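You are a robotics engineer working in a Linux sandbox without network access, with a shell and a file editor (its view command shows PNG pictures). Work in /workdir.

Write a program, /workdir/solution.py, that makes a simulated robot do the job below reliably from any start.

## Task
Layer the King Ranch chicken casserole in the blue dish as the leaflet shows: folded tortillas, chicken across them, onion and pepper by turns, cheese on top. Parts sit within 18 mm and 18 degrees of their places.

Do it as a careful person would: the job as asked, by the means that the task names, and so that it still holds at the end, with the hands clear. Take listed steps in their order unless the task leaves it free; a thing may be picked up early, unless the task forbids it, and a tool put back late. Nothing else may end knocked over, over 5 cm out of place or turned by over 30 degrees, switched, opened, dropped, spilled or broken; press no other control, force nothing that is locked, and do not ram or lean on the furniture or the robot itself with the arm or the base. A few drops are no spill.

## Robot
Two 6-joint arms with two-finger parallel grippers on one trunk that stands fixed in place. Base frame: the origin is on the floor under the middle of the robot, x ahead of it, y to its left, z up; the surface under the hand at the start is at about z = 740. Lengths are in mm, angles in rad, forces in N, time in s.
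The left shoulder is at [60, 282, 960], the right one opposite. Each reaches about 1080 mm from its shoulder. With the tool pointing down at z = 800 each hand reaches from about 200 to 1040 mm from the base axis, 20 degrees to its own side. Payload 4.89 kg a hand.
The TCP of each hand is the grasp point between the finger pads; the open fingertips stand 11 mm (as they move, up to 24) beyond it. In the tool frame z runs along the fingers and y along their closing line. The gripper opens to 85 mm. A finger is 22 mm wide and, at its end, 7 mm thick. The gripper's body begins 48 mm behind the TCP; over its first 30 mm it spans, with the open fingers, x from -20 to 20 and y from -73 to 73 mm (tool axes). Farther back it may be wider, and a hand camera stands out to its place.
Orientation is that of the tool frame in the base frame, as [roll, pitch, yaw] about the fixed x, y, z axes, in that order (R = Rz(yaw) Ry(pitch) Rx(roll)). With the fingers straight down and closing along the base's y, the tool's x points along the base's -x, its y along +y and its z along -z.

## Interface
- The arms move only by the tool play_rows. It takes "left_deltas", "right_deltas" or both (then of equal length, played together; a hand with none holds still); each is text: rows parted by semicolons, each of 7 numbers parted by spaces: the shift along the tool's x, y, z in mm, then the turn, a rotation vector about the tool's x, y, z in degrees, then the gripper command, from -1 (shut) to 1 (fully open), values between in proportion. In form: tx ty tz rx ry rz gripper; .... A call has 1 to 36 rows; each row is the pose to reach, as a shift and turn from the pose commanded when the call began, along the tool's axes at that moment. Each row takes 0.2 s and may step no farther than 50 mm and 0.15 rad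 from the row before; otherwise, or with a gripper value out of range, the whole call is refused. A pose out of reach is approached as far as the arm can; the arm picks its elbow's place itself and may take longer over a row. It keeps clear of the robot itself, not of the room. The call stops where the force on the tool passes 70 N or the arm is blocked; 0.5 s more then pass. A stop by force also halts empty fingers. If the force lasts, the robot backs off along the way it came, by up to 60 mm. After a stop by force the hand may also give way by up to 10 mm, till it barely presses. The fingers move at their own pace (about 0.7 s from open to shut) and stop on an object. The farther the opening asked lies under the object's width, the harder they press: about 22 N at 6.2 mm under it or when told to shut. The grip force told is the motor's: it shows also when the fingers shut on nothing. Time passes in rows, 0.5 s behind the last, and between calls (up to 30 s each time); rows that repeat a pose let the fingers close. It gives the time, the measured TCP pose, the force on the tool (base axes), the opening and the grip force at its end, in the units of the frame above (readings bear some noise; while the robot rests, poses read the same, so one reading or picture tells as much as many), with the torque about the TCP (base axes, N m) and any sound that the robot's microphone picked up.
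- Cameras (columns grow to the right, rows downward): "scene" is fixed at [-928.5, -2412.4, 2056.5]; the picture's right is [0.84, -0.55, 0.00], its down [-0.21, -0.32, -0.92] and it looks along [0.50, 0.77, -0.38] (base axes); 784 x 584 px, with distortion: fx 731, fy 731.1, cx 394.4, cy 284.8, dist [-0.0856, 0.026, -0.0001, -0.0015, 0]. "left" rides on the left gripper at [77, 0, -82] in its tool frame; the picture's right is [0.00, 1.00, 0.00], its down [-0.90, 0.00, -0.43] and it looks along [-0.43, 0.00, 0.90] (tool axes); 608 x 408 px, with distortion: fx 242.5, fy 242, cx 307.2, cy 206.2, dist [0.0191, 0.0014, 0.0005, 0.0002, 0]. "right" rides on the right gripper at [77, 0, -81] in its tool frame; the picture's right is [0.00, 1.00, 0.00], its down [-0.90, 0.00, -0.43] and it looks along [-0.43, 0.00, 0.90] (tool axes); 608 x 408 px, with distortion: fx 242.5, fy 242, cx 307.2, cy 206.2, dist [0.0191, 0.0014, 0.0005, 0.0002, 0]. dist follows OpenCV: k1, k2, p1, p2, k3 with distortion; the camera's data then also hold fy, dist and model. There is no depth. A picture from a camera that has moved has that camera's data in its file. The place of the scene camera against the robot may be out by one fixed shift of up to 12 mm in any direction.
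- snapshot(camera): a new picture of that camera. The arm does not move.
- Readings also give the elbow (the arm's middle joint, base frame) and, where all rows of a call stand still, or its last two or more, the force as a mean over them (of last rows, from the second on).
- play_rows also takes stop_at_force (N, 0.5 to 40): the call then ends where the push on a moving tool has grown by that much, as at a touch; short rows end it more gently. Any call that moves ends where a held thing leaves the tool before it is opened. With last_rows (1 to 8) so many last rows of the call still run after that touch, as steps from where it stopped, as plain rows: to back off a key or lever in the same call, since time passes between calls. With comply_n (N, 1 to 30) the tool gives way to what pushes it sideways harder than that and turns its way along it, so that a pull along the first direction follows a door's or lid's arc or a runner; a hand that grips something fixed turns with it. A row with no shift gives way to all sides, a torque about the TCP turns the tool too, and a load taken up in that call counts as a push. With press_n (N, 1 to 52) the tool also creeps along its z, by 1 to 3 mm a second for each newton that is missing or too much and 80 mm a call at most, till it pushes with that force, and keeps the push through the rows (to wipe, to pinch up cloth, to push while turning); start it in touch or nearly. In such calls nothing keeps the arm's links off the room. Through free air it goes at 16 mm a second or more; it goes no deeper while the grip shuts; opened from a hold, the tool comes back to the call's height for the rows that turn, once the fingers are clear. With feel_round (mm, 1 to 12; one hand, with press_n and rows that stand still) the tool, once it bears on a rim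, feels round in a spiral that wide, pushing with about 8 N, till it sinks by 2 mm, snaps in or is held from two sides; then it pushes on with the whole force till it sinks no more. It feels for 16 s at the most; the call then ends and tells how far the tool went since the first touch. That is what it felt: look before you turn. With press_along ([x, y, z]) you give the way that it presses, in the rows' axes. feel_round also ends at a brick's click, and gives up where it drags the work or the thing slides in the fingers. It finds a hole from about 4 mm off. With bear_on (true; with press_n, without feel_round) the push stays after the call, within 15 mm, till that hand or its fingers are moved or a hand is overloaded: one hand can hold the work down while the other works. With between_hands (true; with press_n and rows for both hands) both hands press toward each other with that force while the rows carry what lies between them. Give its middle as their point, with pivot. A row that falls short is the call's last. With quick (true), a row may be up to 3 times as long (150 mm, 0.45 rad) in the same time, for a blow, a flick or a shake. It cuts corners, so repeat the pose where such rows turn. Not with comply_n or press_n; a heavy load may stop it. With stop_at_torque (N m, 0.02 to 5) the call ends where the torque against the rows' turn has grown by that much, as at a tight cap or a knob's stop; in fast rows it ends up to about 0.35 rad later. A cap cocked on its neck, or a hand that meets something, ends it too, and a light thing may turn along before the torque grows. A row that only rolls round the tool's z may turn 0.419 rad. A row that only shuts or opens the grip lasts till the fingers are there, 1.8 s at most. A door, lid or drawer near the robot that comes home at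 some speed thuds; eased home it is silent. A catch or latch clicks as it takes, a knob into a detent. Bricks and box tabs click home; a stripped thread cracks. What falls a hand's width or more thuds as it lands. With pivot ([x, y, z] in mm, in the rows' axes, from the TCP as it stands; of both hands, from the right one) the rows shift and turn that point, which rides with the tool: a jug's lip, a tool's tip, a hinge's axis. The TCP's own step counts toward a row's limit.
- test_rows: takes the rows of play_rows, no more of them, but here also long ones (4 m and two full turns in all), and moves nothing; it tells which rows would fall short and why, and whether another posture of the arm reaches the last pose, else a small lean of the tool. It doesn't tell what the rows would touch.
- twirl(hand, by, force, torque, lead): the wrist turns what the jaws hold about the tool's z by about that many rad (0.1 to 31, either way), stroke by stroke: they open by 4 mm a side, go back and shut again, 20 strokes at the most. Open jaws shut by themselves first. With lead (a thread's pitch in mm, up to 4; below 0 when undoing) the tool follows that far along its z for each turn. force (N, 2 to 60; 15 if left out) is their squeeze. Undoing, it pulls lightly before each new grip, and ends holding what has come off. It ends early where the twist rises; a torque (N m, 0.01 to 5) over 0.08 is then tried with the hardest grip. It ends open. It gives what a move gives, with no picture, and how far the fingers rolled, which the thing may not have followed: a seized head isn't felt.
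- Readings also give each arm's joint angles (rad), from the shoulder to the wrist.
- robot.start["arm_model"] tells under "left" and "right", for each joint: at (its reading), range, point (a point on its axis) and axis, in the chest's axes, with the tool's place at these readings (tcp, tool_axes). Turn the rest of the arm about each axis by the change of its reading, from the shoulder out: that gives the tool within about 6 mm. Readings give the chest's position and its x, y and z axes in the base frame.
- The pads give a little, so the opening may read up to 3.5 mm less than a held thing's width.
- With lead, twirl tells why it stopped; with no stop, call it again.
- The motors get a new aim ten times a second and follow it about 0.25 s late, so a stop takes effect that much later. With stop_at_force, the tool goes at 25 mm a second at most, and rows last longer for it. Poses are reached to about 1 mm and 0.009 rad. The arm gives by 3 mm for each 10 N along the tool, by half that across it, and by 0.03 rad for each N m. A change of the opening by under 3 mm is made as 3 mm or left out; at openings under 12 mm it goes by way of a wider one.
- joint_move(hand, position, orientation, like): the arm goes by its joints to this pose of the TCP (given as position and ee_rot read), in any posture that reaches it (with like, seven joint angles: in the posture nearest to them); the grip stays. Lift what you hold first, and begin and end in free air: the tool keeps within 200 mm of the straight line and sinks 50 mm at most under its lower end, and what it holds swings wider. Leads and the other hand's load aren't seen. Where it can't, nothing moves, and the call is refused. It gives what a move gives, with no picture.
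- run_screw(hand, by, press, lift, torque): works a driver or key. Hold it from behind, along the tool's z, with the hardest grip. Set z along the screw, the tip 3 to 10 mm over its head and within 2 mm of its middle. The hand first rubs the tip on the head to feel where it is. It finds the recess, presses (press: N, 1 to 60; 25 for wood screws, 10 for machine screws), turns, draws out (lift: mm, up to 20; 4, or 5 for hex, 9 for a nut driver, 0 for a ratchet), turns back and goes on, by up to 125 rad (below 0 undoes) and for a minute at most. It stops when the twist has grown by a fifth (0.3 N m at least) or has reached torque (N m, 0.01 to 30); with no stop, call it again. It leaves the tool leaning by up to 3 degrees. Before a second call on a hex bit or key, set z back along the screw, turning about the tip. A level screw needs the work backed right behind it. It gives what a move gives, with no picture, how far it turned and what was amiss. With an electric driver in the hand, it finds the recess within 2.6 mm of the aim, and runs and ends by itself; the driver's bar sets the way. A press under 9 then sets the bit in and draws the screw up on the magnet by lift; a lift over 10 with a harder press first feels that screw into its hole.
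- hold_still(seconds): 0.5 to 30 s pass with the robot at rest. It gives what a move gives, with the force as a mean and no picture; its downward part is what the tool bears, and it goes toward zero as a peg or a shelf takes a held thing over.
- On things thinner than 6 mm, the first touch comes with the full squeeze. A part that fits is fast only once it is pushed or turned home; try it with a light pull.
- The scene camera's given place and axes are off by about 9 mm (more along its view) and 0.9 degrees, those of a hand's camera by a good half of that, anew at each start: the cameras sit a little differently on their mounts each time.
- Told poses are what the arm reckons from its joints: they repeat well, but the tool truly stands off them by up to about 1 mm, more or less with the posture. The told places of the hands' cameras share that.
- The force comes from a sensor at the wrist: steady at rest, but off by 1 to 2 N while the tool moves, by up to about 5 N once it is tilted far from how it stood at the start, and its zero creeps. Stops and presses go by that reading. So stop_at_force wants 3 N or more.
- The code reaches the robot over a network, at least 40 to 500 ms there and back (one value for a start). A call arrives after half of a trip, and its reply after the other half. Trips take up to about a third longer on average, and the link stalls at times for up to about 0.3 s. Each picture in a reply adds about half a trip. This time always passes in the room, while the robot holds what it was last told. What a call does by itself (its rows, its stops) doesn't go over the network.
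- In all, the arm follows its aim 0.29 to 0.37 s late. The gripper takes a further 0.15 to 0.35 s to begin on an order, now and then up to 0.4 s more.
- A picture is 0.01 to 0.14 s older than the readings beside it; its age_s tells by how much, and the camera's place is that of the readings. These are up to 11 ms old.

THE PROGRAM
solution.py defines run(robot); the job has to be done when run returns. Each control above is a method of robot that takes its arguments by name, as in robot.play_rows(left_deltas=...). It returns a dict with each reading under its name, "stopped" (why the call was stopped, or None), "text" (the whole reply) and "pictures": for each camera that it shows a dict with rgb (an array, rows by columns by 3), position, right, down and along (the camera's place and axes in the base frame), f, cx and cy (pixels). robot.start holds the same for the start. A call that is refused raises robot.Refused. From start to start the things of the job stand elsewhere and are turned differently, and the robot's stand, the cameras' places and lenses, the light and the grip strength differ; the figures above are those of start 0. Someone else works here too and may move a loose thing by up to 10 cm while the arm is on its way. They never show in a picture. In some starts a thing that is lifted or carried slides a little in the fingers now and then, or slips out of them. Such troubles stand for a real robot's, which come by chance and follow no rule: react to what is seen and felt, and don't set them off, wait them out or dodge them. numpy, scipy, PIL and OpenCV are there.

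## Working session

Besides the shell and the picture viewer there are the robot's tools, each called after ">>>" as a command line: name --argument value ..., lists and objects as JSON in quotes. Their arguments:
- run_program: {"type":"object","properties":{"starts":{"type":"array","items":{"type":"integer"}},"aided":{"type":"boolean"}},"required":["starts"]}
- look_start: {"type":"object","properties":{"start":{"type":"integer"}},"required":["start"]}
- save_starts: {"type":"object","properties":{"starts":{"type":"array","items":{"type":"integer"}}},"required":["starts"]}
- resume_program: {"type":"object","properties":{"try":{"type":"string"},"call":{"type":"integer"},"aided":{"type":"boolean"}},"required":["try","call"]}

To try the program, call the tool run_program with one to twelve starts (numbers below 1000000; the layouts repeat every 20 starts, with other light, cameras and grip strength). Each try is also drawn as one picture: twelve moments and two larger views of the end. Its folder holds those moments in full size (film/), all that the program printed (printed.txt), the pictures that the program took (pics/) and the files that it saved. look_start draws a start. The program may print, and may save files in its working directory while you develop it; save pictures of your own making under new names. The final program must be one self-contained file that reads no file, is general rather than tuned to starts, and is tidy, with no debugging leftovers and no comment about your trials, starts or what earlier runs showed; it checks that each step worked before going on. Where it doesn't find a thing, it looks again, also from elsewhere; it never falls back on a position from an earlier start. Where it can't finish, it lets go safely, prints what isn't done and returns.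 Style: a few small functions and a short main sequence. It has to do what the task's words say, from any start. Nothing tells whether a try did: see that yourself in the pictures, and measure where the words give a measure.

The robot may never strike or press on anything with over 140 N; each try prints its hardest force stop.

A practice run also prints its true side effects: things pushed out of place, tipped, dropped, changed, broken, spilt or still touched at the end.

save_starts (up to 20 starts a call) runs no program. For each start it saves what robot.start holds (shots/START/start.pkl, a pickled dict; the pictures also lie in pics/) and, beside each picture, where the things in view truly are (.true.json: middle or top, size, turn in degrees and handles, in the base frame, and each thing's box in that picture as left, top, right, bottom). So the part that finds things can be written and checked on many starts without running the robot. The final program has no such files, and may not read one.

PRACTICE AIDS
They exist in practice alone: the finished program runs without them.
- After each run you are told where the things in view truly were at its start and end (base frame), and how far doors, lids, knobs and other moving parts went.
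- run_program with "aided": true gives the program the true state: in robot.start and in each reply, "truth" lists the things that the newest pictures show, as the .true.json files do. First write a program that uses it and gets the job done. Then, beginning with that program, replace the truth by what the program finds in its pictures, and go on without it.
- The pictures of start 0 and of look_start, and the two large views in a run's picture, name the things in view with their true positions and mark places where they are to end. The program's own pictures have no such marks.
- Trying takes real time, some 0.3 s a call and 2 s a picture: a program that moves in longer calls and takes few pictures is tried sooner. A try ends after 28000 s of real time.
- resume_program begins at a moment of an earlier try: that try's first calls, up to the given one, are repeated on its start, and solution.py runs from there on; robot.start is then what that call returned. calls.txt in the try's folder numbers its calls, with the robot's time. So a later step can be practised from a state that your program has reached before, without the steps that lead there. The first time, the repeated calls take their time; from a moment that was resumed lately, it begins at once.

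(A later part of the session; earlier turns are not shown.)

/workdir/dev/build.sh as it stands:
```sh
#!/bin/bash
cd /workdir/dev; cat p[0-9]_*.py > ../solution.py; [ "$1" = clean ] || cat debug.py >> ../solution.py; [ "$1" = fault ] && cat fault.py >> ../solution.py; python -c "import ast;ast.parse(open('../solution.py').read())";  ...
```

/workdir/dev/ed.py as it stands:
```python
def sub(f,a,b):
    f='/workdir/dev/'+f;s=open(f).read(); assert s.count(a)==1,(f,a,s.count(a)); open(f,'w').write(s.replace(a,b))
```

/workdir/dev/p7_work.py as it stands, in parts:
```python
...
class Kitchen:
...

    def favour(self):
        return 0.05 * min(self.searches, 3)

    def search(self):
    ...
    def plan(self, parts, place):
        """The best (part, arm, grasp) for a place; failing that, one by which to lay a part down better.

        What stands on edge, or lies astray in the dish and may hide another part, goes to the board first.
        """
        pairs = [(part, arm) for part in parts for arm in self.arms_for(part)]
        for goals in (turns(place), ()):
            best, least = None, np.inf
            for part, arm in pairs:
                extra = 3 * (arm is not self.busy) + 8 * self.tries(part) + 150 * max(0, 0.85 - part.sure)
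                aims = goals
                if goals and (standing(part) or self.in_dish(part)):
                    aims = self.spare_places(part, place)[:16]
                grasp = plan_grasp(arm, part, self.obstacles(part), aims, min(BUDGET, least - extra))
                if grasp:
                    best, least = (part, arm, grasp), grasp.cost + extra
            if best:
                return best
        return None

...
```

>>> run_program --starts '[202,203,175,176]' --aided true

```text
start 202: the program ran to its end; ended at 1049 s after 424 calls; force stops 0; side effects: none; picture: runs/047_start202/film.png
truly, at the start (base frame, mm): folded tortilla middle [565.0, 245.0, 761.0], turned -90.0 degrees; folded tortilla middle [565.0, 325.0, 761.0], turned -90.0 degrees; folded tortilla middle [735.0, 245.0, 761.0], turned -90.0 degrees; folded tortilla middle [774.0, 399.0, 761.0], turned -177.0 degrees; chicken piece middle [493.0, -265.0, 763.0], turned -10.0 degrees; chicken piece middle [610.0, -236.0, 763.0], turned -90.0 degrees; chicken piece middle [690.0, -236.0, 763.0], turned -90.0 degrees; chicken piece middle [770.0, -236.0, 763.0], turned -90.0 degrees; half onion slice middle [462.0, -397.0, 756.0], turned -137.0 degrees; half onion slice middle [635.0, -375.0, 761.0], turned 69.0 degrees; half onion slice middle [826.0, -385.0, 761.0], turned -72.0 degrees; green pepper strip middle [531.0, 387.0, 761.0], turned 107.0 degrees; red pepper strip middle [650.0, 406.0, 761.0], turned -128.0 degrees; cheese slice middle [787.0, 141.0, 759.0], turned 83.0 degrees; cheese slice middle [806.0, 34.0, 759.0], turned -114.0 degrees; cheese slice middle [745.0, -111.0, 759.0], turned 126.0 degrees
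truly, at the end (base frame, mm): folded tortilla middle [581.0, -13.0, 769.0], turned -90.0 degrees; folded tortilla middle [581.0, -72.0, 769.0], turned -90.0 degrees; folded tortilla middle [580.0, 53.0, 769.0], turned -90.0 degrees; folded tortilla middle [580.0, 112.0, 769.0], turned -90.0 degrees; chicken piece middle [546.0, -43.0, 785.0], turned -91.0 degrees; chicken piece middle [615.0, 82.0, 785.0], turned -89.0 degrees; chicken piece middle [615.0, -43.0, 785.0], turned -90.0 degrees; chicken piece middle [545.0, 82.0, 785.0], turned -91.0 degrees; half onion slice middle [579.0, -81.0, 801.0], turned -89.0 degrees; half onion slice middle [580.0, 19.0, 801.0], turned -90.0 degrees; half onion slice middle [580.0, 116.0, 801.0], turned -90.0 degrees; green pepper strip middle [578.0, 67.0, 801.0], turned -90.0 degrees; red pepper strip middle [579.0, -30.0, 801.0], turned -90.0 degrees; cheese slice middle [578.0, 20.0, 813.0], turned 90.0 degrees; cheese slice middle [580.0, -69.0, 813.0], turned -90.0 degrees; cheese slice middle [579.0, 107.0, 813.0], turned 90.0 degrees

start 203: the program ran to its end; ended at 810 s after 354 calls; force stops 0; side effects: none; picture: runs/047_start203/film.png
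truly, at the start (base frame, mm): folded tortilla middle [615.0, 195.0, 761.0], turned -90.0 degrees; folded tortilla middle [615.0, 275.0, 761.0], turned -90.0 degrees; folded tortilla middle [785.0, 195.0, 761.0], turned -90.0 degrees; folded tortilla middle [861.0, 280.0, 761.0], turned 75.0 degrees; chicken piece middle [533.0, -294.0, 763.0], turned 160.0 degrees; chicken piece middle [660.0, -286.0, 763.0], turned -90.0 degrees; chicken piece middle [740.0, -286.0, 763.0], turned -90.0 degrees; chicken piece middle [859.0, -279.0, 763.0], turned -96.0 degrees; half onion slice middle [558.0, -409.0, 761.0], turned -91.0 degrees; half onion slice middle [694.0, -411.0, 761.0], turned 31.0 degrees; half onion slice middle [839.0, -438.0, 761.0], turned -161.0 degrees; green pepper strip middle [615.0, 345.0, 761.0], turned -90.0 degrees; red pepper strip middle [682.0, 396.0, 747.0], turned -96.0 degrees; cheese slice middle [844.0, 87.0, 759.0], turned -40.0 degrees; cheese slice middle [867.0, -48.0, 759.0], turned -87.0 degrees; cheese slice middle [827.0, -159.0, 759.0], turned 151.0 degrees
truly, at the end (base frame, mm): folded tortilla middle [631.0, -62.0, 769.0], turned -90.0 degrees; folded tortilla middle [631.0, -123.0, 769.0], turned -90.0 degrees; folded tortilla middle [630.0, 3.0, 769.0], turned -90.0 degrees; folded tortilla middle [629.0, 64.0, 769.0], turned -90.0 degrees; chicken piece middle [597.0, -92.0, 785.0], turned 90.0 degrees; chicken piece middle [597.0, 32.0, 785.0], turned -90.0 degrees; chicken piece middle [666.0, -91.0, 785.0], turned -90.0 degrees; chicken piece middle [664.0, 32.0, 785.0], turned -88.0 degrees; half onion slice middle [630.0, -30.0, 801.0], turned -89.0 degrees; half onion slice middle [632.0, 66.0, 801.0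], turned -89.0 degrees; half onion slice middle [630.0, -127.0, 801.0], turned -90.0 degrees; green pepper strip middle [631.0, 18.0, 801.0], turned -90.0 degrees; red pepper strip middle [630.0, -77.0, 801.0], turned -86.0 degrees; cheese slice middle [630.0, -31.0, 813.0], turned -90.0 degrees; cheese slice middle [630.0, 57.0, 813.0], turned -90.0 degrees; cheese slice middle [630.0, -118.0, 813.0], turned 89.0 degrees

start 175: the program ran to its end; ended at 997 s after 397 calls; force stops 0; side effects: none; picture: runs/047_start175/film.png
truly, at the start (base frame, mm): folded tortilla middle [565.0, 245.0, 761.0], turned -90.0 degrees; folded tortilla middle [565.0, 325.0, 761.0], turned -90.0 degrees; folded tortilla middle [735.0, 245.0, 761.0], turned -90.0 degrees; folded tortilla middle [735.0, 325.0, 761.0], turned -90.0 degrees; chicken piece middle [492.0, -264.0, 763.0], turned -179.0 degrees; chicken piece middle [610.0, -236.0, 763.0], turned -90.0 degrees; chicken piece middle [690.0, -236.0, 763.0], turned -90.0 degrees; chicken piece middle [781.0, -211.0, 763.0], turned -123.0 degrees; half onion slice middle [507.0, -379.0, 761.0], turned -47.0 degrees; half onion slice middle [642.0, -379.0, 761.0], turned -173.0 degrees; half onion slice middle [768.0, -348.0, 761.0], turned -90.0 degrees; green pepper strip middle [516.0, 435.0, 758.0], turned 17.0 degrees; red pepper strip middle [768.0, 424.0, 759.0], turned 50.0 degrees; cheese slice middle [732.0, 149.0, 759.0], turned -41.0 degrees; cheese slice middle [785.0, 34.0, 759.0], turned 32.0 degrees; cheese slice middle [739.0, -75.0, 759.0], turned -99.0 degrees
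truly, at the end (base frame, mm): folded tortilla middle [580.0, -12.0, 769.0], turned -90.0 degrees; folded tortilla middle [580.0, 114.0, 769.0], turned -90.0 degrees; folded tortilla middle [581.0, 52.0, 769.0], turned -90.0 degrees; folded tortilla middle [586.0, -65.0, 769.0], turned -87.0 degrees; chicken piece middle [613.0, -42.0, 785.0], turned -90.0 degrees; chicken piece middle [545.0, 82.0, 785.0], turned -90.0 degrees; chicken piece middle [611.0, 81.0, 785.0], turned -93.0 degrees; chicken piece middle [544.0, -41.0, 785.0], turned -90.0 degrees; half onion slice middle [580.0, 116.0, 801.0], turned -91.0 degrees; half onion slice middle [579.0, -80.0, 801.0], turned -90.0 degrees; half onion slice middle [581.0, 19.0, 801.0], turned -90.0 degrees; green pepper strip middle [578.0, 68.0, 801.0], turned -92.0 degrees; red pepper strip middle [580.0, -27.0, 801.0], turned -87.0 degrees; cheese slice middle [579.0, -69.0, 813.0], turned -90.0 degrees; cheese slice middle [579.0, 108.0, 813.0], turned 90.0 degrees; cheese slice middle [580.0, 20.0, 813.0], turned -90.0 degrees

start 176: the program ran to its end; ended at 843 s after 362 calls; force stops 0; side effects: none; picture: runs/047_start176/film.png
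truly, at the start (base frame, mm): folded tortilla middle [577.0, 249.0, 761.0], turned -90.0 degrees; folded tortilla middle [565.0, 325.0, 761.0], turned -90.0 degrees; folded tortilla middle [735.0, 245.0, 761.0], turned -90.0 degrees; folded tortilla middle [780.0, 412.0, 761.0], turned 41.0 degrees; chicken piece middle [455.0, -362.0, 760.0], turned 1.0 degrees; chicken piece middle [610.0, -236.0, 763.0], turned -90.0 degrees; chicken piece middle [690.0, -236.0, 763.0], turned -90.0 degrees; chicken piece middle [770.0, -236.0, 763.0], turned -90.0 degrees; half onion slice middle [448.0, -214.0, 756.0], turned 21.0 degrees; half onion slice middle [610.0, -387.0, 761.0], turned -140.0 degrees; half onion slice middle [771.0, -378.0, 761.0], turned -62.0 degrees; green pepper strip middle [565.0, 395.0, 761.0], turned -90.0 degrees; red pepper strip middle [673.0, 412.0, 761.0], turned -4.0 degrees; cheese slice middle [785.0, 128.0, 759.0], turned -90.0 degrees; cheese slice middle [727.0, 24.0, 759.0], turned 4.0 degrees; cheese slice middle [755.0, -82.0, 759.0], turned -79.0 degrees
truly, at the end (base frame, mm): folded tortilla middle [580.0, -12.0, 769.0], turned -90.0 degrees; folded tortilla middle [579.0, 52.0, 769.0], turned -91.0 degrees; folded tortilla middle [580.0, -72.0, 769.0], turned -90.0 degrees; folded tortilla middle [579.0, 112.0, 769.0], turned -90.0 degrees; chicken piece middle [545.0, -41.0, 785.0], turned 90.0 degrees; chicken piece middle [545.0, 82.0, 785.0], turned -90.0 degrees; chicken piece middle [614.0, -42.0, 785.0], turned -89.0 degrees; chicken piece middle [613.0, 81.0, 785.0], turned -90.0 degrees; half onion slice middle [579.0, 21.0, 801.0], turned -90.0 degrees; half onion slice middle [581.0, 118.0, 801.0], turned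 -90.0 degrees; half onion slice middle [580.0, -78.0, 801.0], turned -91.0 degrees; green pepper strip middle [580.0, 68.0, 801.0], turned -90.0 degrees; red pepper strip middle [582.0, -28.0, 801.0], turned -89.0 degrees; cheese slice middle [580.0, 20.0, 813.0], turned -90.0 degrees; cheese slice middle [579.0, -66.0, 813.0], turned 90.0 degrees; cheese slice middle [580.0, 108.0, 813.0], turned -90.0 degrees
```

```bash
cd /workdir/runs; cat /tmp/w1.sh; bash /tmp/w1.sh 047_* | cut -c1-220
```

```text
for d in "$@"; do echo == $d; grep -E "ASTRAY.*(tilt [1-9][0-9]|t[1-9][0-9] )|examine.*tilt [1-9][0-9]|SLID|STOP|False|GONE|SEARCH|REGRASP|> None|RESULT|Trace|Error|DRAG|FAULT|Not fin|END" /workdir/runs/$d/log.txt | python3 -c "
import sys,re
for l in sys.stdin:
    l=l.rstrip()
    if 'ASTRAY' in l:
        ps=[p for p in re.findall(r\"'([^']*)'\",l) if re.search(r'tilt [1-9]\d|t[1-9]\d ',p)]
        l='  AS '+l.split()[1]+' '+' | '.join(ps)
    l=re.sub(r'(\d)\.\d*(?=[ \]])',lambda m:m.group(0) if m.group(1)=='0' and len(m.group(0))==4 else m.group(1),l);l=re.sub(r' +',' ',l)
    print(l[:170])
" | uniq; done
== 047_start175
 STOP 63 put stopped in row 15 (left hand): the held thing left the tool; the comma [577.4, -64.7, 875] [-1.4, 0.3, 0] 44 0.1
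 STOP 104 drag stopped in row 14 (left hand): the force on the tool changed by as muc [562.7, 244.7, 791] [0.7, -0.5, 1] 0 26.5
 DRAG True tortilla@[ 6 236 759] y-0 t1 cpu 61
 pick False last 0.16 5.5
#217 t=566 examine GONE chicken@[ 200 -231 762] y57 t0 None None
#262 t=670 examine green pepper@[-63 414 754] y101 t26 0.94 err [-0 -1 -3] tilt 28
#302 t=776 examine red pepper@[188 403 756] y133 t37 0.92 err [-0 -0 -2] tilt 33
RESULT worst 13 ['tortilla 13 3 0']
END t=997 cpu=254
== 047_start176
#171 t=402 examine chicken@[-124 -381 756] y0 t12 0.83 err [-1 0 -3] tilt 12
#270 t=638 examine onion@[-131 -234 753] y111 t27 0.97 err [-1 0 -2] tilt 27
 STOP 273 drag stopped in row 21 (right hand): the force on the tool changed by as mu [446.6, -213.7, 778] [0.8, 0.5, 0] 0 28.8
 AS None onion@[-146 -213 752] y108 t27 0.96 err [-1 0 5] tilt 0
 DRAG True onion@[-144 -212 753] y111 t27 cpu 10
RESULT worst 5 []
END t=843 cpu=120
== 047_start202
 pick False last 0.36 6.2
 STOP 105 drag stopped in row 13 (left hand): the force on the tool changed by as muc [564.4, 244.9, 791] [0.8, -0.3, 0] 0 32.6
 DRAG True tortilla@[-36 237 759] y0 t1 cpu 48
 STOP 155 put stopped in row 12 (right hand): the force on the tool changed by as mu [613.0, 80.8, 807] [0.0, 0.1, 1] 43 10.0
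 STOP 175 put stopped in row 13 (right hand): the force on the tool changed by as mu [547.1, 81.4, 805] [-0.7, -0.5, 1] 43 9.6
#282 t=700 examine onion@[-118 -415 753] y-49 t26 0.98 err [-0 0 -2] tilt 28
 DRAG False onion@[-118 -415 753] y-49 t26 cpu 4
 STOP 387 put stopped in row 5 (left hand): the held thing left the tool; the comman [739.4, 113.9, 871] [0.9, -0.7, -0] 46 0.0
RESULT worst 5 []
END t=1049 cpu=215
== 047_start203
 pick False last 0.61 1.2
RESULT worst 4 []
END t=810 cpu=129
```

```bash
cd /workdir/dev; cat > /tmp/p.py <<'E'
import sys;sys.path.insert(0,'/workdir/dev')
from ed import sub
sub('p7_work.py','''    def favour(self):
''','''    def favour(self):
        """How far the bar is lowered for the foods of the layer at hand: the more searches, the further."""
''')
sub('p7_work.py','''        """The best (part, arm, grasp) for a place; failing that, one by which to lay a part down better.

        What stands on edge, or lies astray in the dish and may hide another part, goes to the board first.
''','''        """The best (part, arm, grasp) for a place; failing that, one by which to lay a part down better.

        What stands on edge, or lies astray in the dish and may hide another part, goes to the board first.
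        Parts that were hard to make out or to take are left till last.
''')
E
python /tmp/p.py; ./build.sh clean; awk 'length>120' ../solution.py; mkdir -p old/v47; cp p*.py old/v47/; ls old | tail -3; python -m pyflakes ../solution.py 2>&1 | head; cat > /tmp/chk.py <<'E'
# check pasted end states: stdin = the tool's text
import re,sys,numpy as np
E
```

```text
1274 ../solution.py
v45
v46
v47
python3.13: No module named pyflakes
```

>>> run_program --starts '[210,211,212,213,214,215,216,217,218,219]'

```text
start 210: the program ran to its end; ended at 801 s after 343 calls; force stops 0; side effects: none; picture: runs/048_start210/film.png
truly, at the start (base frame, mm): folded tortilla middle [565.0, 245.0, 761.0], turned -90.0 degrees; folded tortilla middle [565.0, 325.0, 761.0], turned -90.0 degrees; folded tortilla middle [735.0, 245.0, 761.0], turned -90.0 degrees; folded tortilla middle [819.0, 395.0, 761.0], turned 36.0 degrees; chicken piece middle [530.0, -236.0, 763.0], turned -90.0 degrees; chicken piece middle [610.0, -236.0, 763.0], turned -90.0 degrees; chicken piece middle [708.0, -238.0, 763.0], turned -92.0 degrees; chicken piece middle [827.0, -241.0, 763.0], turned 1.0 degrees; half onion slice middle [563.0, -390.0, 761.0], turned 20.0 degrees; half onion slice middle [659.0, -402.0, 757.0], turned -22.0 degrees; half onion slice middle [816.0, -405.0, 757.0], turned -10.0 degrees; green pepper strip middle [535.0, 405.0, 761.0], turned 44.0 degrees; red pepper strip middle [674.0, 409.0, 761.0], turned -142.0 degrees; cheese slice middle [727.0, 121.0, 759.0], turned 0.0 degrees; cheese slice middle [785.0, 20.0, 759.0], turned -90.0 degrees; cheese slice middle [803.0, -177.0, 759.0], turned 6.0 degrees
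truly, at the end (base frame, mm): folded tortilla middle [581.0, -11.0, 769.0], turned -90.0 degrees; folded tortilla middle [581.0, 52.0, 769.0], turned -90.0 degrees; folded tortilla middle [581.0, -72.0, 769.0], turned -91.0 degrees; folded tortilla middle [579.0, 114.0, 769.0], turned -90.0 degrees; chicken piece middle [615.0, -42.0, 785.0], turned -90.0 degrees; chicken piece middle [547.0, 82.0, 785.0], turned -90.0 degrees; chicken piece middle [616.0, 81.0, 785.0], turned -91.0 degrees; chicken piece middle [548.0, -43.0, 785.0], turned 90.0 degrees; half onion slice middle [582.0, -79.0, 801.0], turned -90.0 degrees; half onion slice middle [581.0, 18.0, 801.0], turned -89.0 degrees; half onion slice middle [583.0, 118.0, 801.0], turned -90.0 degrees; green pepper strip middle [578.0, 68.0, 801.0], turned -90.0 degrees; red pepper strip middle [581.0, -27.0, 801.0], turned -89.0 degrees; cheese slice middle [580.0, 18.0, 813.0], turned 90.0 degrees; cheese slice middle [581.0, 107.0, 813.0], turned -90.0 degrees; cheese slice middle [581.0, -69.0, 813.0], turned 90.0 degrees

start 211: the program ran to its end; ended at 879 s after 379 calls; force stops 0; side effects: none; picture: runs/048_start211/film.png
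truly, at the start (base frame, mm): folded tortilla middle [565.0, 245.0, 761.0], turned -90.0 degrees; folded tortilla middle [519.0, 408.0, 761.0], turned -11.0 degrees; folded tortilla middle [735.0, 245.0, 761.0], turned -90.0 degrees; folded tortilla middle [735.0, 325.0, 761.0], turned -90.0 degrees; chicken piece middle [435.0, -73.0, 749.0], turned 84.0 degrees; chicken piece middle [610.0, -236.0, 763.0], turned -90.0 degrees; chicken piece middle [690.0, -236.0, 763.0], turned -90.0 degrees; chicken piece middle [770.0, -236.0, 763.0], turned -90.0 degrees; half onion slice middle [439.0, -251.0, 754.0], turned 113.0 degrees; half onion slice middle [646.0, -382.0, 761.0], turned -29.0 degrees; half onion slice middle [730.0, -363.0, 761.0], turned 3.0 degrees; green pepper strip middle [436.0, 178.0, 747.0], turned 176.0 degrees; red pepper strip middle [775.0, 440.0, 759.0], turned -175.0 degrees; cheese slice middle [743.0, 156.0, 759.0], turned -118.0 degrees; cheese slice middle [761.0, 46.0, 759.0], turned -108.0 degrees; cheese slice middle [775.0, -106.0, 759.0], turned 90.0 degrees
truly, at the end (base frame, mm): folded tortilla middle [580.0, -12.0, 769.0], turned -91.0 degrees; folded tortilla middle [580.0, 113.0, 769.0], turned -91.0 degrees; folded tortilla middle [580.0, 53.0, 769.0], turned -91.0 degrees; folded tortilla middle [579.0, -73.0, 769.0], turned -90.0 degrees; chicken piece middle [544.0, -42.0, 785.0], turned 90.0 degrees; chicken piece middle [545.0, 82.0, 785.0], turned -90.0 degrees; chicken piece middle [613.0, -42.0, 785.0], turned -90.0 degrees; chicken piece middle [613.0, 82.0, 785.0], turned -90.0 degrees; half onion slice middle [577.0, -79.0, 801.0], turned -90.0 degrees; half onion slice middle [580.0, 116.0, 801.0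], turned -89.0 degrees; half onion slice middle [579.0, 19.0, 801.0], turned -91.0 degrees; green pepper strip middle [581.0, 67.0, 801.0], turned -89.0 degrees; red pepper strip middle [582.0, -28.0, 801.0], turned -91.0 degrees; cheese slice middle [578.0, 20.0, 813.0], turned -90.0 degrees; cheese slice middle [579.0, 108.0, 813.0], turned -91.0 degrees; cheese slice middle [579.0, -68.0, 813.0], turned 90.0 degrees

start 212: the program ran to its end; ended at 835 s after 364 calls; force stops 0; side effects: none; picture: runs/048_start212/film.png
truly, at the start (base frame, mm): folded tortilla middle [615.0, 195.0, 761.0], turned -90.0 degrees; folded tortilla middle [615.0, 275.0, 761.0], turned -90.0 degrees; folded tortilla middle [785.0, 195.0, 761.0], turned -90.0 degrees; folded tortilla middle [865.0, 341.0, 761.0], turned 15.0 degrees; chicken piece middle [541.0, -292.0, 763.0], turned -150.0 degrees; chicken piece middle [660.0, -286.0, 763.0], turned -90.0 degrees; chicken piece middle [740.0, -286.0, 763.0], turned -90.0 degrees; chicken piece middle [842.0, -287.0, 763.0], turned -46.0 degrees; half onion slice middle [565.0, -433.0, 761.0], turned 156.0 degrees; half onion slice middle [739.0, -454.0, 757.0], turned -11.0 degrees; half onion slice middle [834.0, -449.0, 759.0], turned 47.0 degrees; green pepper strip middle [590.0, 374.0, 761.0], turned -67.0 degrees; red pepper strip middle [727.0, 392.0, 757.0], turned -117.0 degrees; cheese slice middle [835.0, 78.0, 759.0], turned -90.0 degrees; cheese slice middle [843.0, -5.0, 759.0], turned -10.0 degrees; cheese slice middle [859.0, -95.0, 759.0], turned -8.0 degrees
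truly, at the end (base frame, mm): folded tortilla middle [631.0, -63.0, 769.0], turned -90.0 degrees; folded tortilla middle [631.0, 2.0, 769.0], turned -90.0 degrees; folded tortilla middle [631.0, 63.0, 769.0], turned -90.0 degrees; folded tortilla middle [629.0, -123.0, 769.0], turned -91.0 degrees; chicken piece middle [665.0, 32.0, 785.0], turned -90.0 degrees; chicken piece middle [596.0, 32.0, 785.0], turned -90.0 degrees; chicken piece middle [662.0, -93.0, 785.0], turned -94.0 degrees; chicken piece middle [597.0, -91.0, 785.0], turned -90.0 degrees; half onion slice middle [631.0, -30.0, 801.0], turned -89.0 degrees; half onion slice middle [630.0, 70.0, 801.0], turned -89.0 degrees; half onion slice middle [630.0, -127.0, 801.0], turned -89.0 degrees; green pepper strip middle [631.0, 17.0, 801.0], turned -90.0 degrees; red pepper strip middle [631.0, -78.0, 801.0], turned -88.0 degrees; cheese slice middle [629.0, -118.0, 813.0], turned -91.0 degrees; cheese slice middle [630.0, 59.0, 813.0], turned -90.0 degrees; cheese slice middle [630.0, -29.0, 813.0], turned 90.0 degrees

start 213: the program ran to its end; ended at 1216 s after 455 calls; force stops 0; side effects: none; picture: runs/048_start213/film.png
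truly, at the start (base frame, mm): folded tortilla middle [615.0, 245.0, 761.0], turned -90.0 degrees; folded tortilla middle [615.0, 325.0, 761.0], turned -90.0 degrees; folded tortilla middle [785.0, 245.0, 761.0], turned -90.0 degrees; folded tortilla middle [896.0, 372.0, 755.0], turned 0.0 degrees; chicken piece middle [533.0, -207.0, 763.0], turned -13.0 degrees; chicken piece middle [660.0, -236.0, 763.0], turned -90.0 degrees; chicken piece middle [740.0, -236.0, 763.0], turned -90.0 degrees; chicken piece middle [856.0, -237.0, 763.0], turned 176.0 degrees; half onion slice middle [543.0, -398.0, 758.0], turned -121.0 degrees; half onion slice middle [689.0, -399.0, 758.0], turned -157.0 degrees; half onion slice middle [840.0, -327.0, 761.0], turned -40.0 degrees; green pepper strip middle [640.0, 452.0, 752.0], turned 169.0 degrees; red pepper strip middle [745.0, 405.0, 761.0], turned -104.0 degrees; cheese slice middle [804.0, 159.0, 759.0], turned 137.0 degrees; cheese slice middle [792.0, 33.0, 759.0], turned -84.0 degrees; cheese slice middle [823.0, -151.0, 759.0], turned 79.0 degrees
truly, at the end (base frame, mm): folded tortilla middle [630.0, 52.0, 769.0], turned -90.0 degrees; folded tortilla middle [631.0, 113.0, 769.0], turned -90.0 degrees; folded tortilla middle [630.0, -75.0, 769.0], turned -90.0 degrees; folded tortilla middle [631.0, -12.0, 769.0], turned -90.0 degrees; chicken piece middle [663.0, 82.0, 785.0], turned -89.0 degrees; chicken piece middle [596.0, -42.0, 785.0], turned -90.0 degrees; chicken piece middle [665.0, -43.0, 785.0], turned -91.0 degrees; chicken piece middle [594.0, 84.0, 785.0], turned -89.0 degrees; half onion slice middle [630.0, 18.0, 801.0], turned -90.0 degrees; half onion slice middle [630.0, -76.0, 801.0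], turned -91.0 degrees; half onion slice middle [629.0, 118.0, 801.0], turned -90.0 degrees; green pepper strip middle [630.0, 68.0, 801.0], turned -90.0 degrees; red pepper strip middle [630.0, -27.0, 801.0], turned -90.0 degrees; cheese slice middle [630.0, -69.0, 813.0], turned 90.0 degrees; cheese slice middle [630.0, 20.0, 813.0], turned -90.0 degrees; cheese slice middle [630.0, 108.0, 813.0], turned 90.0 degrees

start 214: the program ran to its end; ended at 952 s after 391 calls; force stops 0; side effects: none; picture: runs/048_start214/film.png
truly, at the start (base frame, mm): folded tortilla middle [565.0, 295.0, 761.0], turned -90.0 degrees; folded tortilla middle [520.0, 463.0, 761.0], turned -115.0 degrees; folded tortilla middle [735.0, 295.0, 761.0], turned -90.0 degrees; folded tortilla middle [735.0, 375.0, 761.0], turned -90.0 degrees; chicken piece middle [438.0, -274.0, 749.0], turned -89.0 degrees; chicken piece middle [610.0, -186.0, 763.0], turned -90.0 degrees; chicken piece middle [690.0, -186.0, 763.0], turned -90.0 degrees; chicken piece middle [770.0, -186.0, 763.0], turned -90.0 degrees; half onion slice middle [432.0, -156.0, 753.0], turned 140.0 degrees; half onion slice middle [665.0, -331.0, 761.0], turned -153.0 degrees; half onion slice middle [796.0, -316.0, 761.0], turned 59.0 degrees; green pepper strip middle [458.0, 290.0, 747.0], turned 179.0 degrees; red pepper strip middle [698.0, 489.0, 758.0], turned -131.0 degrees; cheese slice middle [803.0, 198.0, 759.0], turned 131.0 degrees; cheese slice middle [785.0, 70.0, 759.0], turned -90.0 degrees; cheese slice middle [763.0, -67.0, 759.0], turned -168.0 degrees
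truly, at the end (base frame, mm): folded tortilla middle [579.0, 39.0, 769.0], turned -90.0 degrees; folded tortilla middle [581.0, 103.0, 769.0], turned -90.0 degrees; folded tortilla middle [580.0, 165.0, 769.0], turned -90.0 degrees; folded tortilla middle [581.0, -21.0, 769.0], turned -90.0 degrees; chicken piece middle [545.0, 9.0, 785.0], turned -90.0 degrees; chicken piece middle [545.0, 133.0, 785.0], turned -90.0 degrees; chicken piece middle [614.0, 132.0, 785.0], turned -89.0 degrees; chicken piece middle [614.0, 8.0, 785.0], turned -90.0 degrees; half onion slice middle [579.0, 70.0, 801.0], turned -90.0 degrees; half onion slice middle [580.0, 167.0, 801.0], turned -91.0 degrees; half onion slice middle [580.0, -28.0, 801.0], turned -91.0 degrees; green pepper strip middle [582.0, 120.0, 801.0], turned -89.0 degrees; red pepper strip middle [581.0, 24.0, 801.0], turned -94.0 degrees; cheese slice middle [580.0, 70.0, 813.0], turned 90.0 degrees; cheese slice middle [581.0, -19.0, 813.0], turned -90.0 degrees; cheese slice middle [579.0, 158.0, 813.0], turned -90.0 degrees

start 215: the program ran to its end; ended at 900 s after 350 calls; force stops 0; side effects: none; picture: runs/048_start215/film.png
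truly, at the start (base frame, mm): folded tortilla middle [565.0, 245.0, 761.0], turned -90.0 degrees; folded tortilla middle [565.0, 325.0, 761.0], turned -90.0 degrees; folded tortilla middle [735.0, 245.0, 761.0], turned -90.0 degrees; folded tortilla middle [735.0, 325.0, 761.0], turned -90.0 degrees; chicken piece middle [492.0, -264.0, 763.0], turned -179.0 degrees; chicken piece middle [610.0, -236.0, 763.0], turned -90.0 degrees; chicken piece middle [690.0, -236.0, 763.0], turned -90.0 degrees; chicken piece middle [781.0, -211.0, 763.0], turned -123.0 degrees; half onion slice middle [507.0, -379.0, 761.0], turned -47.0 degrees; half onion slice middle [642.0, -379.0, 761.0], turned -173.0 degrees; half onion slice middle [768.0, -348.0, 761.0], turned -90.0 degrees; green pepper strip middle [516.0, 435.0, 758.0], turned 17.0 degrees; red pepper strip middle [768.0, 424.0, 759.0], turned 50.0 degrees; cheese slice middle [732.0, 149.0, 759.0], turned -41.0 degrees; cheese slice middle [785.0, 34.0, 759.0], turned 32.0 degrees; cheese slice middle [739.0, -75.0, 759.0], turned -99.0 degrees
truly, at the end (base frame, mm): folded tortilla middle [581.0, -12.0, 769.0], turned -90.0 degrees; folded tortilla middle [580.0, 114.0, 769.0], turned -90.0 degrees; folded tortilla middle [580.0, 52.0, 769.0], turned -90.0 degrees; folded tortilla middle [580.0, -72.0, 769.0], turned -90.0 degrees; chicken piece middle [546.0, 81.0, 785.0], turned -89.0 degrees; chicken piece middle [616.0, -42.0, 785.0], turned -88.0 degrees; chicken piece middle [547.0, -42.0, 785.0], turned -89.0 degrees; chicken piece middle [612.0, 82.0, 785.0], turned -90.0 degrees; half onion slice middle [580.0, 117.0, 801.0], turned -90.0 degrees; half onion slice middle [580.0, 21.0, 801.0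], turned -90.0 degrees; half onion slice middle [580.0, -79.0, 801.0], turned -90.0 degrees; green pepper strip middle [578.0, 68.0, 801.0], turned -91.0 degrees; red pepper strip middle [579.0, -30.0, 801.0], turned -92.0 degrees; cheese slice middle [581.0, -67.0, 813.0], turned -90.0 degrees; cheese slice middle [580.0, 109.0, 813.0], turned 90.0 degrees; cheese slice middle [580.0, 20.0, 813.0], turned -90.0 degrees

start 216: the program ran to its end; ended at 807 s after 368 calls; force stops 0; side effects: none; picture: runs/048_start216/film.png
truly, at the start (base frame, mm): folded tortilla middle [577.0, 249.0, 761.0], turned -90.0 degrees; folded tortilla middle [565.0, 325.0, 761.0], turned -90.0 degrees; folded tortilla middle [735.0, 245.0, 761.0], turned -90.0 degrees; folded tortilla middle [780.0, 412.0, 761.0], turned 41.0 degrees; chicken piece middle [455.0, -362.0, 760.0], turned 1.0 degrees; chicken piece middle [610.0, -236.0, 763.0], turned -90.0 degrees; chicken piece middle [690.0, -236.0, 763.0], turned -90.0 degrees; chicken piece middle [770.0, -236.0, 763.0], turned -90.0 degrees; half onion slice middle [448.0, -214.0, 756.0], turned 21.0 degrees; half onion slice middle [610.0, -387.0, 761.0], turned -140.0 degrees; half onion slice middle [771.0, -378.0, 761.0], turned -62.0 degrees; green pepper strip middle [565.0, 395.0, 761.0], turned -90.0 degrees; red pepper strip middle [673.0, 412.0, 761.0], turned -4.0 degrees; cheese slice middle [785.0, 128.0, 759.0], turned -90.0 degrees; cheese slice middle [727.0, 24.0, 759.0], turned 4.0 degrees; cheese slice middle [755.0, -82.0, 759.0], turned -79.0 degrees
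truly, at the end (base frame, mm): folded tortilla middle [581.0, -12.0, 769.0], turned -90.0 degrees; folded tortilla middle [581.0, -72.0, 769.0], turned -90.0 degrees; folded tortilla middle [580.0, 114.0, 769.0], turned -90.0 degrees; folded tortilla middle [580.0, 54.0, 769.0], turned -90.0 degrees; chicken piece middle [545.0, -43.0, 785.0], turned 90.0 degrees; chicken piece middle [614.0, -42.0, 785.0], turned 89.0 degrees; chicken piece middle [546.0, 82.0, 785.0], turned -90.0 degrees; chicken piece middle [614.0, 82.0, 785.0], turned -90.0 degrees; half onion slice middle [579.0, 19.0, 801.0], turned -91.0 degrees; half onion slice middle [579.0, 115.0, 801.0], turned -90.0 degrees; half onion slice middle [581.0, -79.0, 801.0], turned -90.0 degrees; green pepper strip middle [580.0, 68.0, 801.0], turned -90.0 degrees; red pepper strip middle [580.0, -30.0, 801.0], turned -89.0 degrees; cheese slice middle [580.0, 19.0, 813.0], turned -90.0 degrees; cheese slice middle [578.0, -68.0, 813.0], turned 90.0 degrees; cheese slice middle [579.0, 107.0, 813.0], turned -90.0 degrees

start 217: the program ran to its end; ended at 855 s after 344 calls; force stops 0; side effects: none; picture: runs/048_start217/film.png
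truly, at the start (base frame, mm): folded tortilla middle [565.0, 345.0, 761.0], turned -90.0 degrees; folded tortilla middle [565.0, 425.0, 761.0], turned -90.0 degrees; folded tortilla middle [735.0, 345.0, 761.0], turned -90.0 degrees; folded tortilla middle [769.0, 527.0, 761.0], turned -2.0 degrees; chicken piece middle [530.0, -136.0, 763.0], turned -90.0 degrees; chicken piece middle [610.0, -136.0, 763.0], turned -90.0 degrees; chicken piece middle [690.0, -136.0, 763.0], turned -90.0 degrees; chicken piece middle [770.0, -136.0, 763.0], turned -90.0 degrees; half onion slice middle [448.0, -223.0, 754.0], turned 155.0 degrees; half onion slice middle [645.0, -268.0, 761.0], turned 145.0 degrees; half onion slice middle [824.0, -265.0, 761.0], turned -104.0 degrees; green pepper strip middle [539.0, 522.0, 761.0], turned -35.0 degrees; red pepper strip middle [667.0, 521.0, 761.0], turned 153.0 degrees; cheese slice middle [796.0, 255.0, 759.0], turned 176.0 degrees; cheese slice middle [785.0, 120.0, 759.0], turned -90.0 degrees; cheese slice middle [817.0, 13.0, 759.0], turned 103.0 degrees
truly, at the end (base frame, mm): folded tortilla middle [580.0, 89.0, 769.0], turned -90.0 degrees; folded tortilla middle [580.0, 214.0, 769.0], turned -90.0 degrees; folded tortilla middle [580.0, 27.0, 769.0], turned -91.0 degrees; folded tortilla middle [577.0, 153.0, 769.0], turned -90.0 degrees; chicken piece middle [614.0, 182.0, 785.0], turned -90.0 degrees; chicken piece middle [546.0, 58.0, 785.0], turned -91.0 degrees; chicken piece middle [547.0, 182.0, 785.0], turned -90.0 degrees; chicken piece middle [615.0, 58.0, 785.0], turned -90.0 degrees; half onion slice middle [580.0, 121.0, 801.0], turned -90.0 degrees; half onion slice middle [579.0, 216.0, 801.0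], turned -91.0 degrees; half onion slice middle [581.0, 21.0, 801.0], turned -90.0 degrees; green pepper strip middle [579.0, 168.0, 801.0], turned -90.0 degrees; red pepper strip middle [577.0, 73.0, 801.0], turned -91.0 degrees; cheese slice middle [579.0, 123.0, 813.0], turned -90.0 degrees; cheese slice middle [581.0, 32.0, 813.0], turned -90.0 degrees; cheese slice middle [580.0, 208.0, 813.0], turned 90.0 degrees

start 218: the program ran to its end; ended at 775 s after 343 calls; force stops 0; side effects: none; picture: runs/048_start218/film.png
truly, at the start (base frame, mm): folded tortilla middle [615.0, 295.0, 761.0], turned -90.0 degrees; folded tortilla middle [615.0, 375.0, 761.0], turned -90.0 degrees; folded tortilla middle [785.0, 295.0, 761.0], turned -90.0 degrees; folded tortilla middle [849.0, 464.0, 761.0], turned -128.0 degrees; chicken piece middle [580.0, -186.0, 763.0], turned -90.0 degrees; chicken piece middle [660.0, -186.0, 763.0], turned -90.0 degrees; chicken piece middle [740.0, -186.0, 763.0], turned -90.0 degrees; chicken piece middle [892.0, -208.0, 761.0], turned -166.0 degrees; half onion slice middle [502.0, -338.0, 756.0], turned -120.0 degrees; half onion slice middle [696.0, -352.0, 757.0], turned -49.0 degrees; half onion slice middle [810.0, -343.0, 760.0], turned -174.0 degrees; green pepper strip middle [566.0, 439.0, 761.0], turned -75.0 degrees; red pepper strip middle [663.0, 475.0, 761.0], turned 25.0 degrees; cheese slice middle [785.0, 184.0, 759.0], turned 90.0 degrees; cheese slice middle [795.0, 84.0, 759.0], turned 38.0 degrees; cheese slice middle [861.0, -55.0, 759.0], turned 105.0 degrees
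truly, at the end (base frame, mm): folded tortilla middle [630.0, 39.0, 769.0], turned -91.0 degrees; folded tortilla middle [630.0, -21.0, 769.0], turned -90.0 degrees; folded tortilla middle [630.0, 163.0, 769.0], turned -91.0 degrees; folded tortilla middle [631.0, 105.0, 769.0], turned -91.0 degrees; chicken piece middle [664.0, 132.0, 785.0], turned -90.0 degrees; chicken piece middle [663.0, 8.0, 785.0], turned -90.0 degrees; chicken piece middle [594.0, 131.0, 785.0], turned -90.0 degrees; chicken piece middle [595.0, 8.0, 785.0], turned -89.0 degrees; half onion slice middle [626.0, -34.0, 801.0], turned -91.0 degrees; half onion slice middle [631.0, 68.0, 801.0], turned -90.0 degrees; half onion slice middle [628.0, 165.0, 801.0], turned -90.0 degrees; green pepper strip middle [630.0, 118.0, 801.0], turned -91.0 degrees; red pepper strip middle [631.0, 20.0, 801.0], turned -89.0 degrees; cheese slice middle [629.0, 72.0, 813.0], turned 91.0 degrees; cheese slice middle [630.0, 157.0, 813.0], turned 90.0 degrees; cheese slice middle [630.0, -18.0, 813.0], turned 90.0 degrees

start 219: the program ran to its end; ended at 776 s after 343 calls; force stops 0; side effects: none; picture: runs/048_start219/film.png
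truly, at the start (base frame, mm): folded tortilla middle [615.0, 195.0, 761.0], turned -90.0 degrees; folded tortilla middle [615.0, 275.0, 761.0], turned -90.0 degrees; folded tortilla middle [820.0, 173.0, 761.0], turned -100.0 degrees; folded tortilla middle [785.0, 275.0, 761.0], turned -90.0 degrees; chicken piece middle [537.0, -285.0, 763.0], turned -107.0 degrees; chicken piece middle [660.0, -286.0, 763.0], turned -90.0 degrees; chicken piece middle [740.0, -286.0, 763.0], turned -90.0 degrees; chicken piece middle [820.0, -286.0, 763.0], turned -90.0 degrees; half onion slice middle [551.0, -441.0, 761.0], turned 46.0 degrees; half onion slice middle [665.0, -413.0, 761.0], turned -166.0 degrees; half onion slice middle [793.0, -399.0, 761.0], turned 81.0 degrees; green pepper strip middle [575.0, 377.0, 761.0], turned -104.0 degrees; red pepper strip middle [759.0, 377.0, 761.0], turned -9.0 degrees; cheese slice middle [770.0, 39.0, 759.0], turned -96.0 degrees; cheese slice middle [793.0, -56.0, 759.0], turned 154.0 degrees; cheese slice middle [873.0, -165.0, 759.0], turned -95.0 degrees
truly, at the end (base frame, mm): folded tortilla middle [630.0, -62.0, 769.0], turned -90.0 degrees; folded tortilla middle [630.0, 63.0, 769.0], turned -91.0 degrees; folded tortilla middle [631.0, 3.0, 769.0], turned -90.0 degrees; folded tortilla middle [630.0, -124.0, 769.0], turned -90.0 degrees; chicken piece middle [665.0, 32.0, 785.0], turned -90.0 degrees; chicken piece middle [595.0, -92.0, 785.0], turned -90.0 degrees; chicken piece middle [665.0, -94.0, 785.0], turned -88.0 degrees; chicken piece middle [595.0, 32.0, 785.0], turned -90.0 degrees; half onion slice middle [629.0, -129.0, 801.0], turned -90.0 degrees; half onion slice middle [630.0, 67.0, 801.0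], turned -89.0 degrees; half onion slice middle [629.0, -31.0, 801.0], turned -89.0 degrees; green pepper strip middle [630.0, 17.0, 801.0], turned -90.0 degrees; red pepper strip middle [629.0, -79.0, 801.0], turned -90.0 degrees; cheese slice middle [630.0, -29.0, 813.0], turned -90.0 degrees; cheese slice middle [630.0, 58.0, 813.0], turned 90.0 degrees; cheese slice middle [629.0, -118.0, 813.0], turned -90.0 degrees
```

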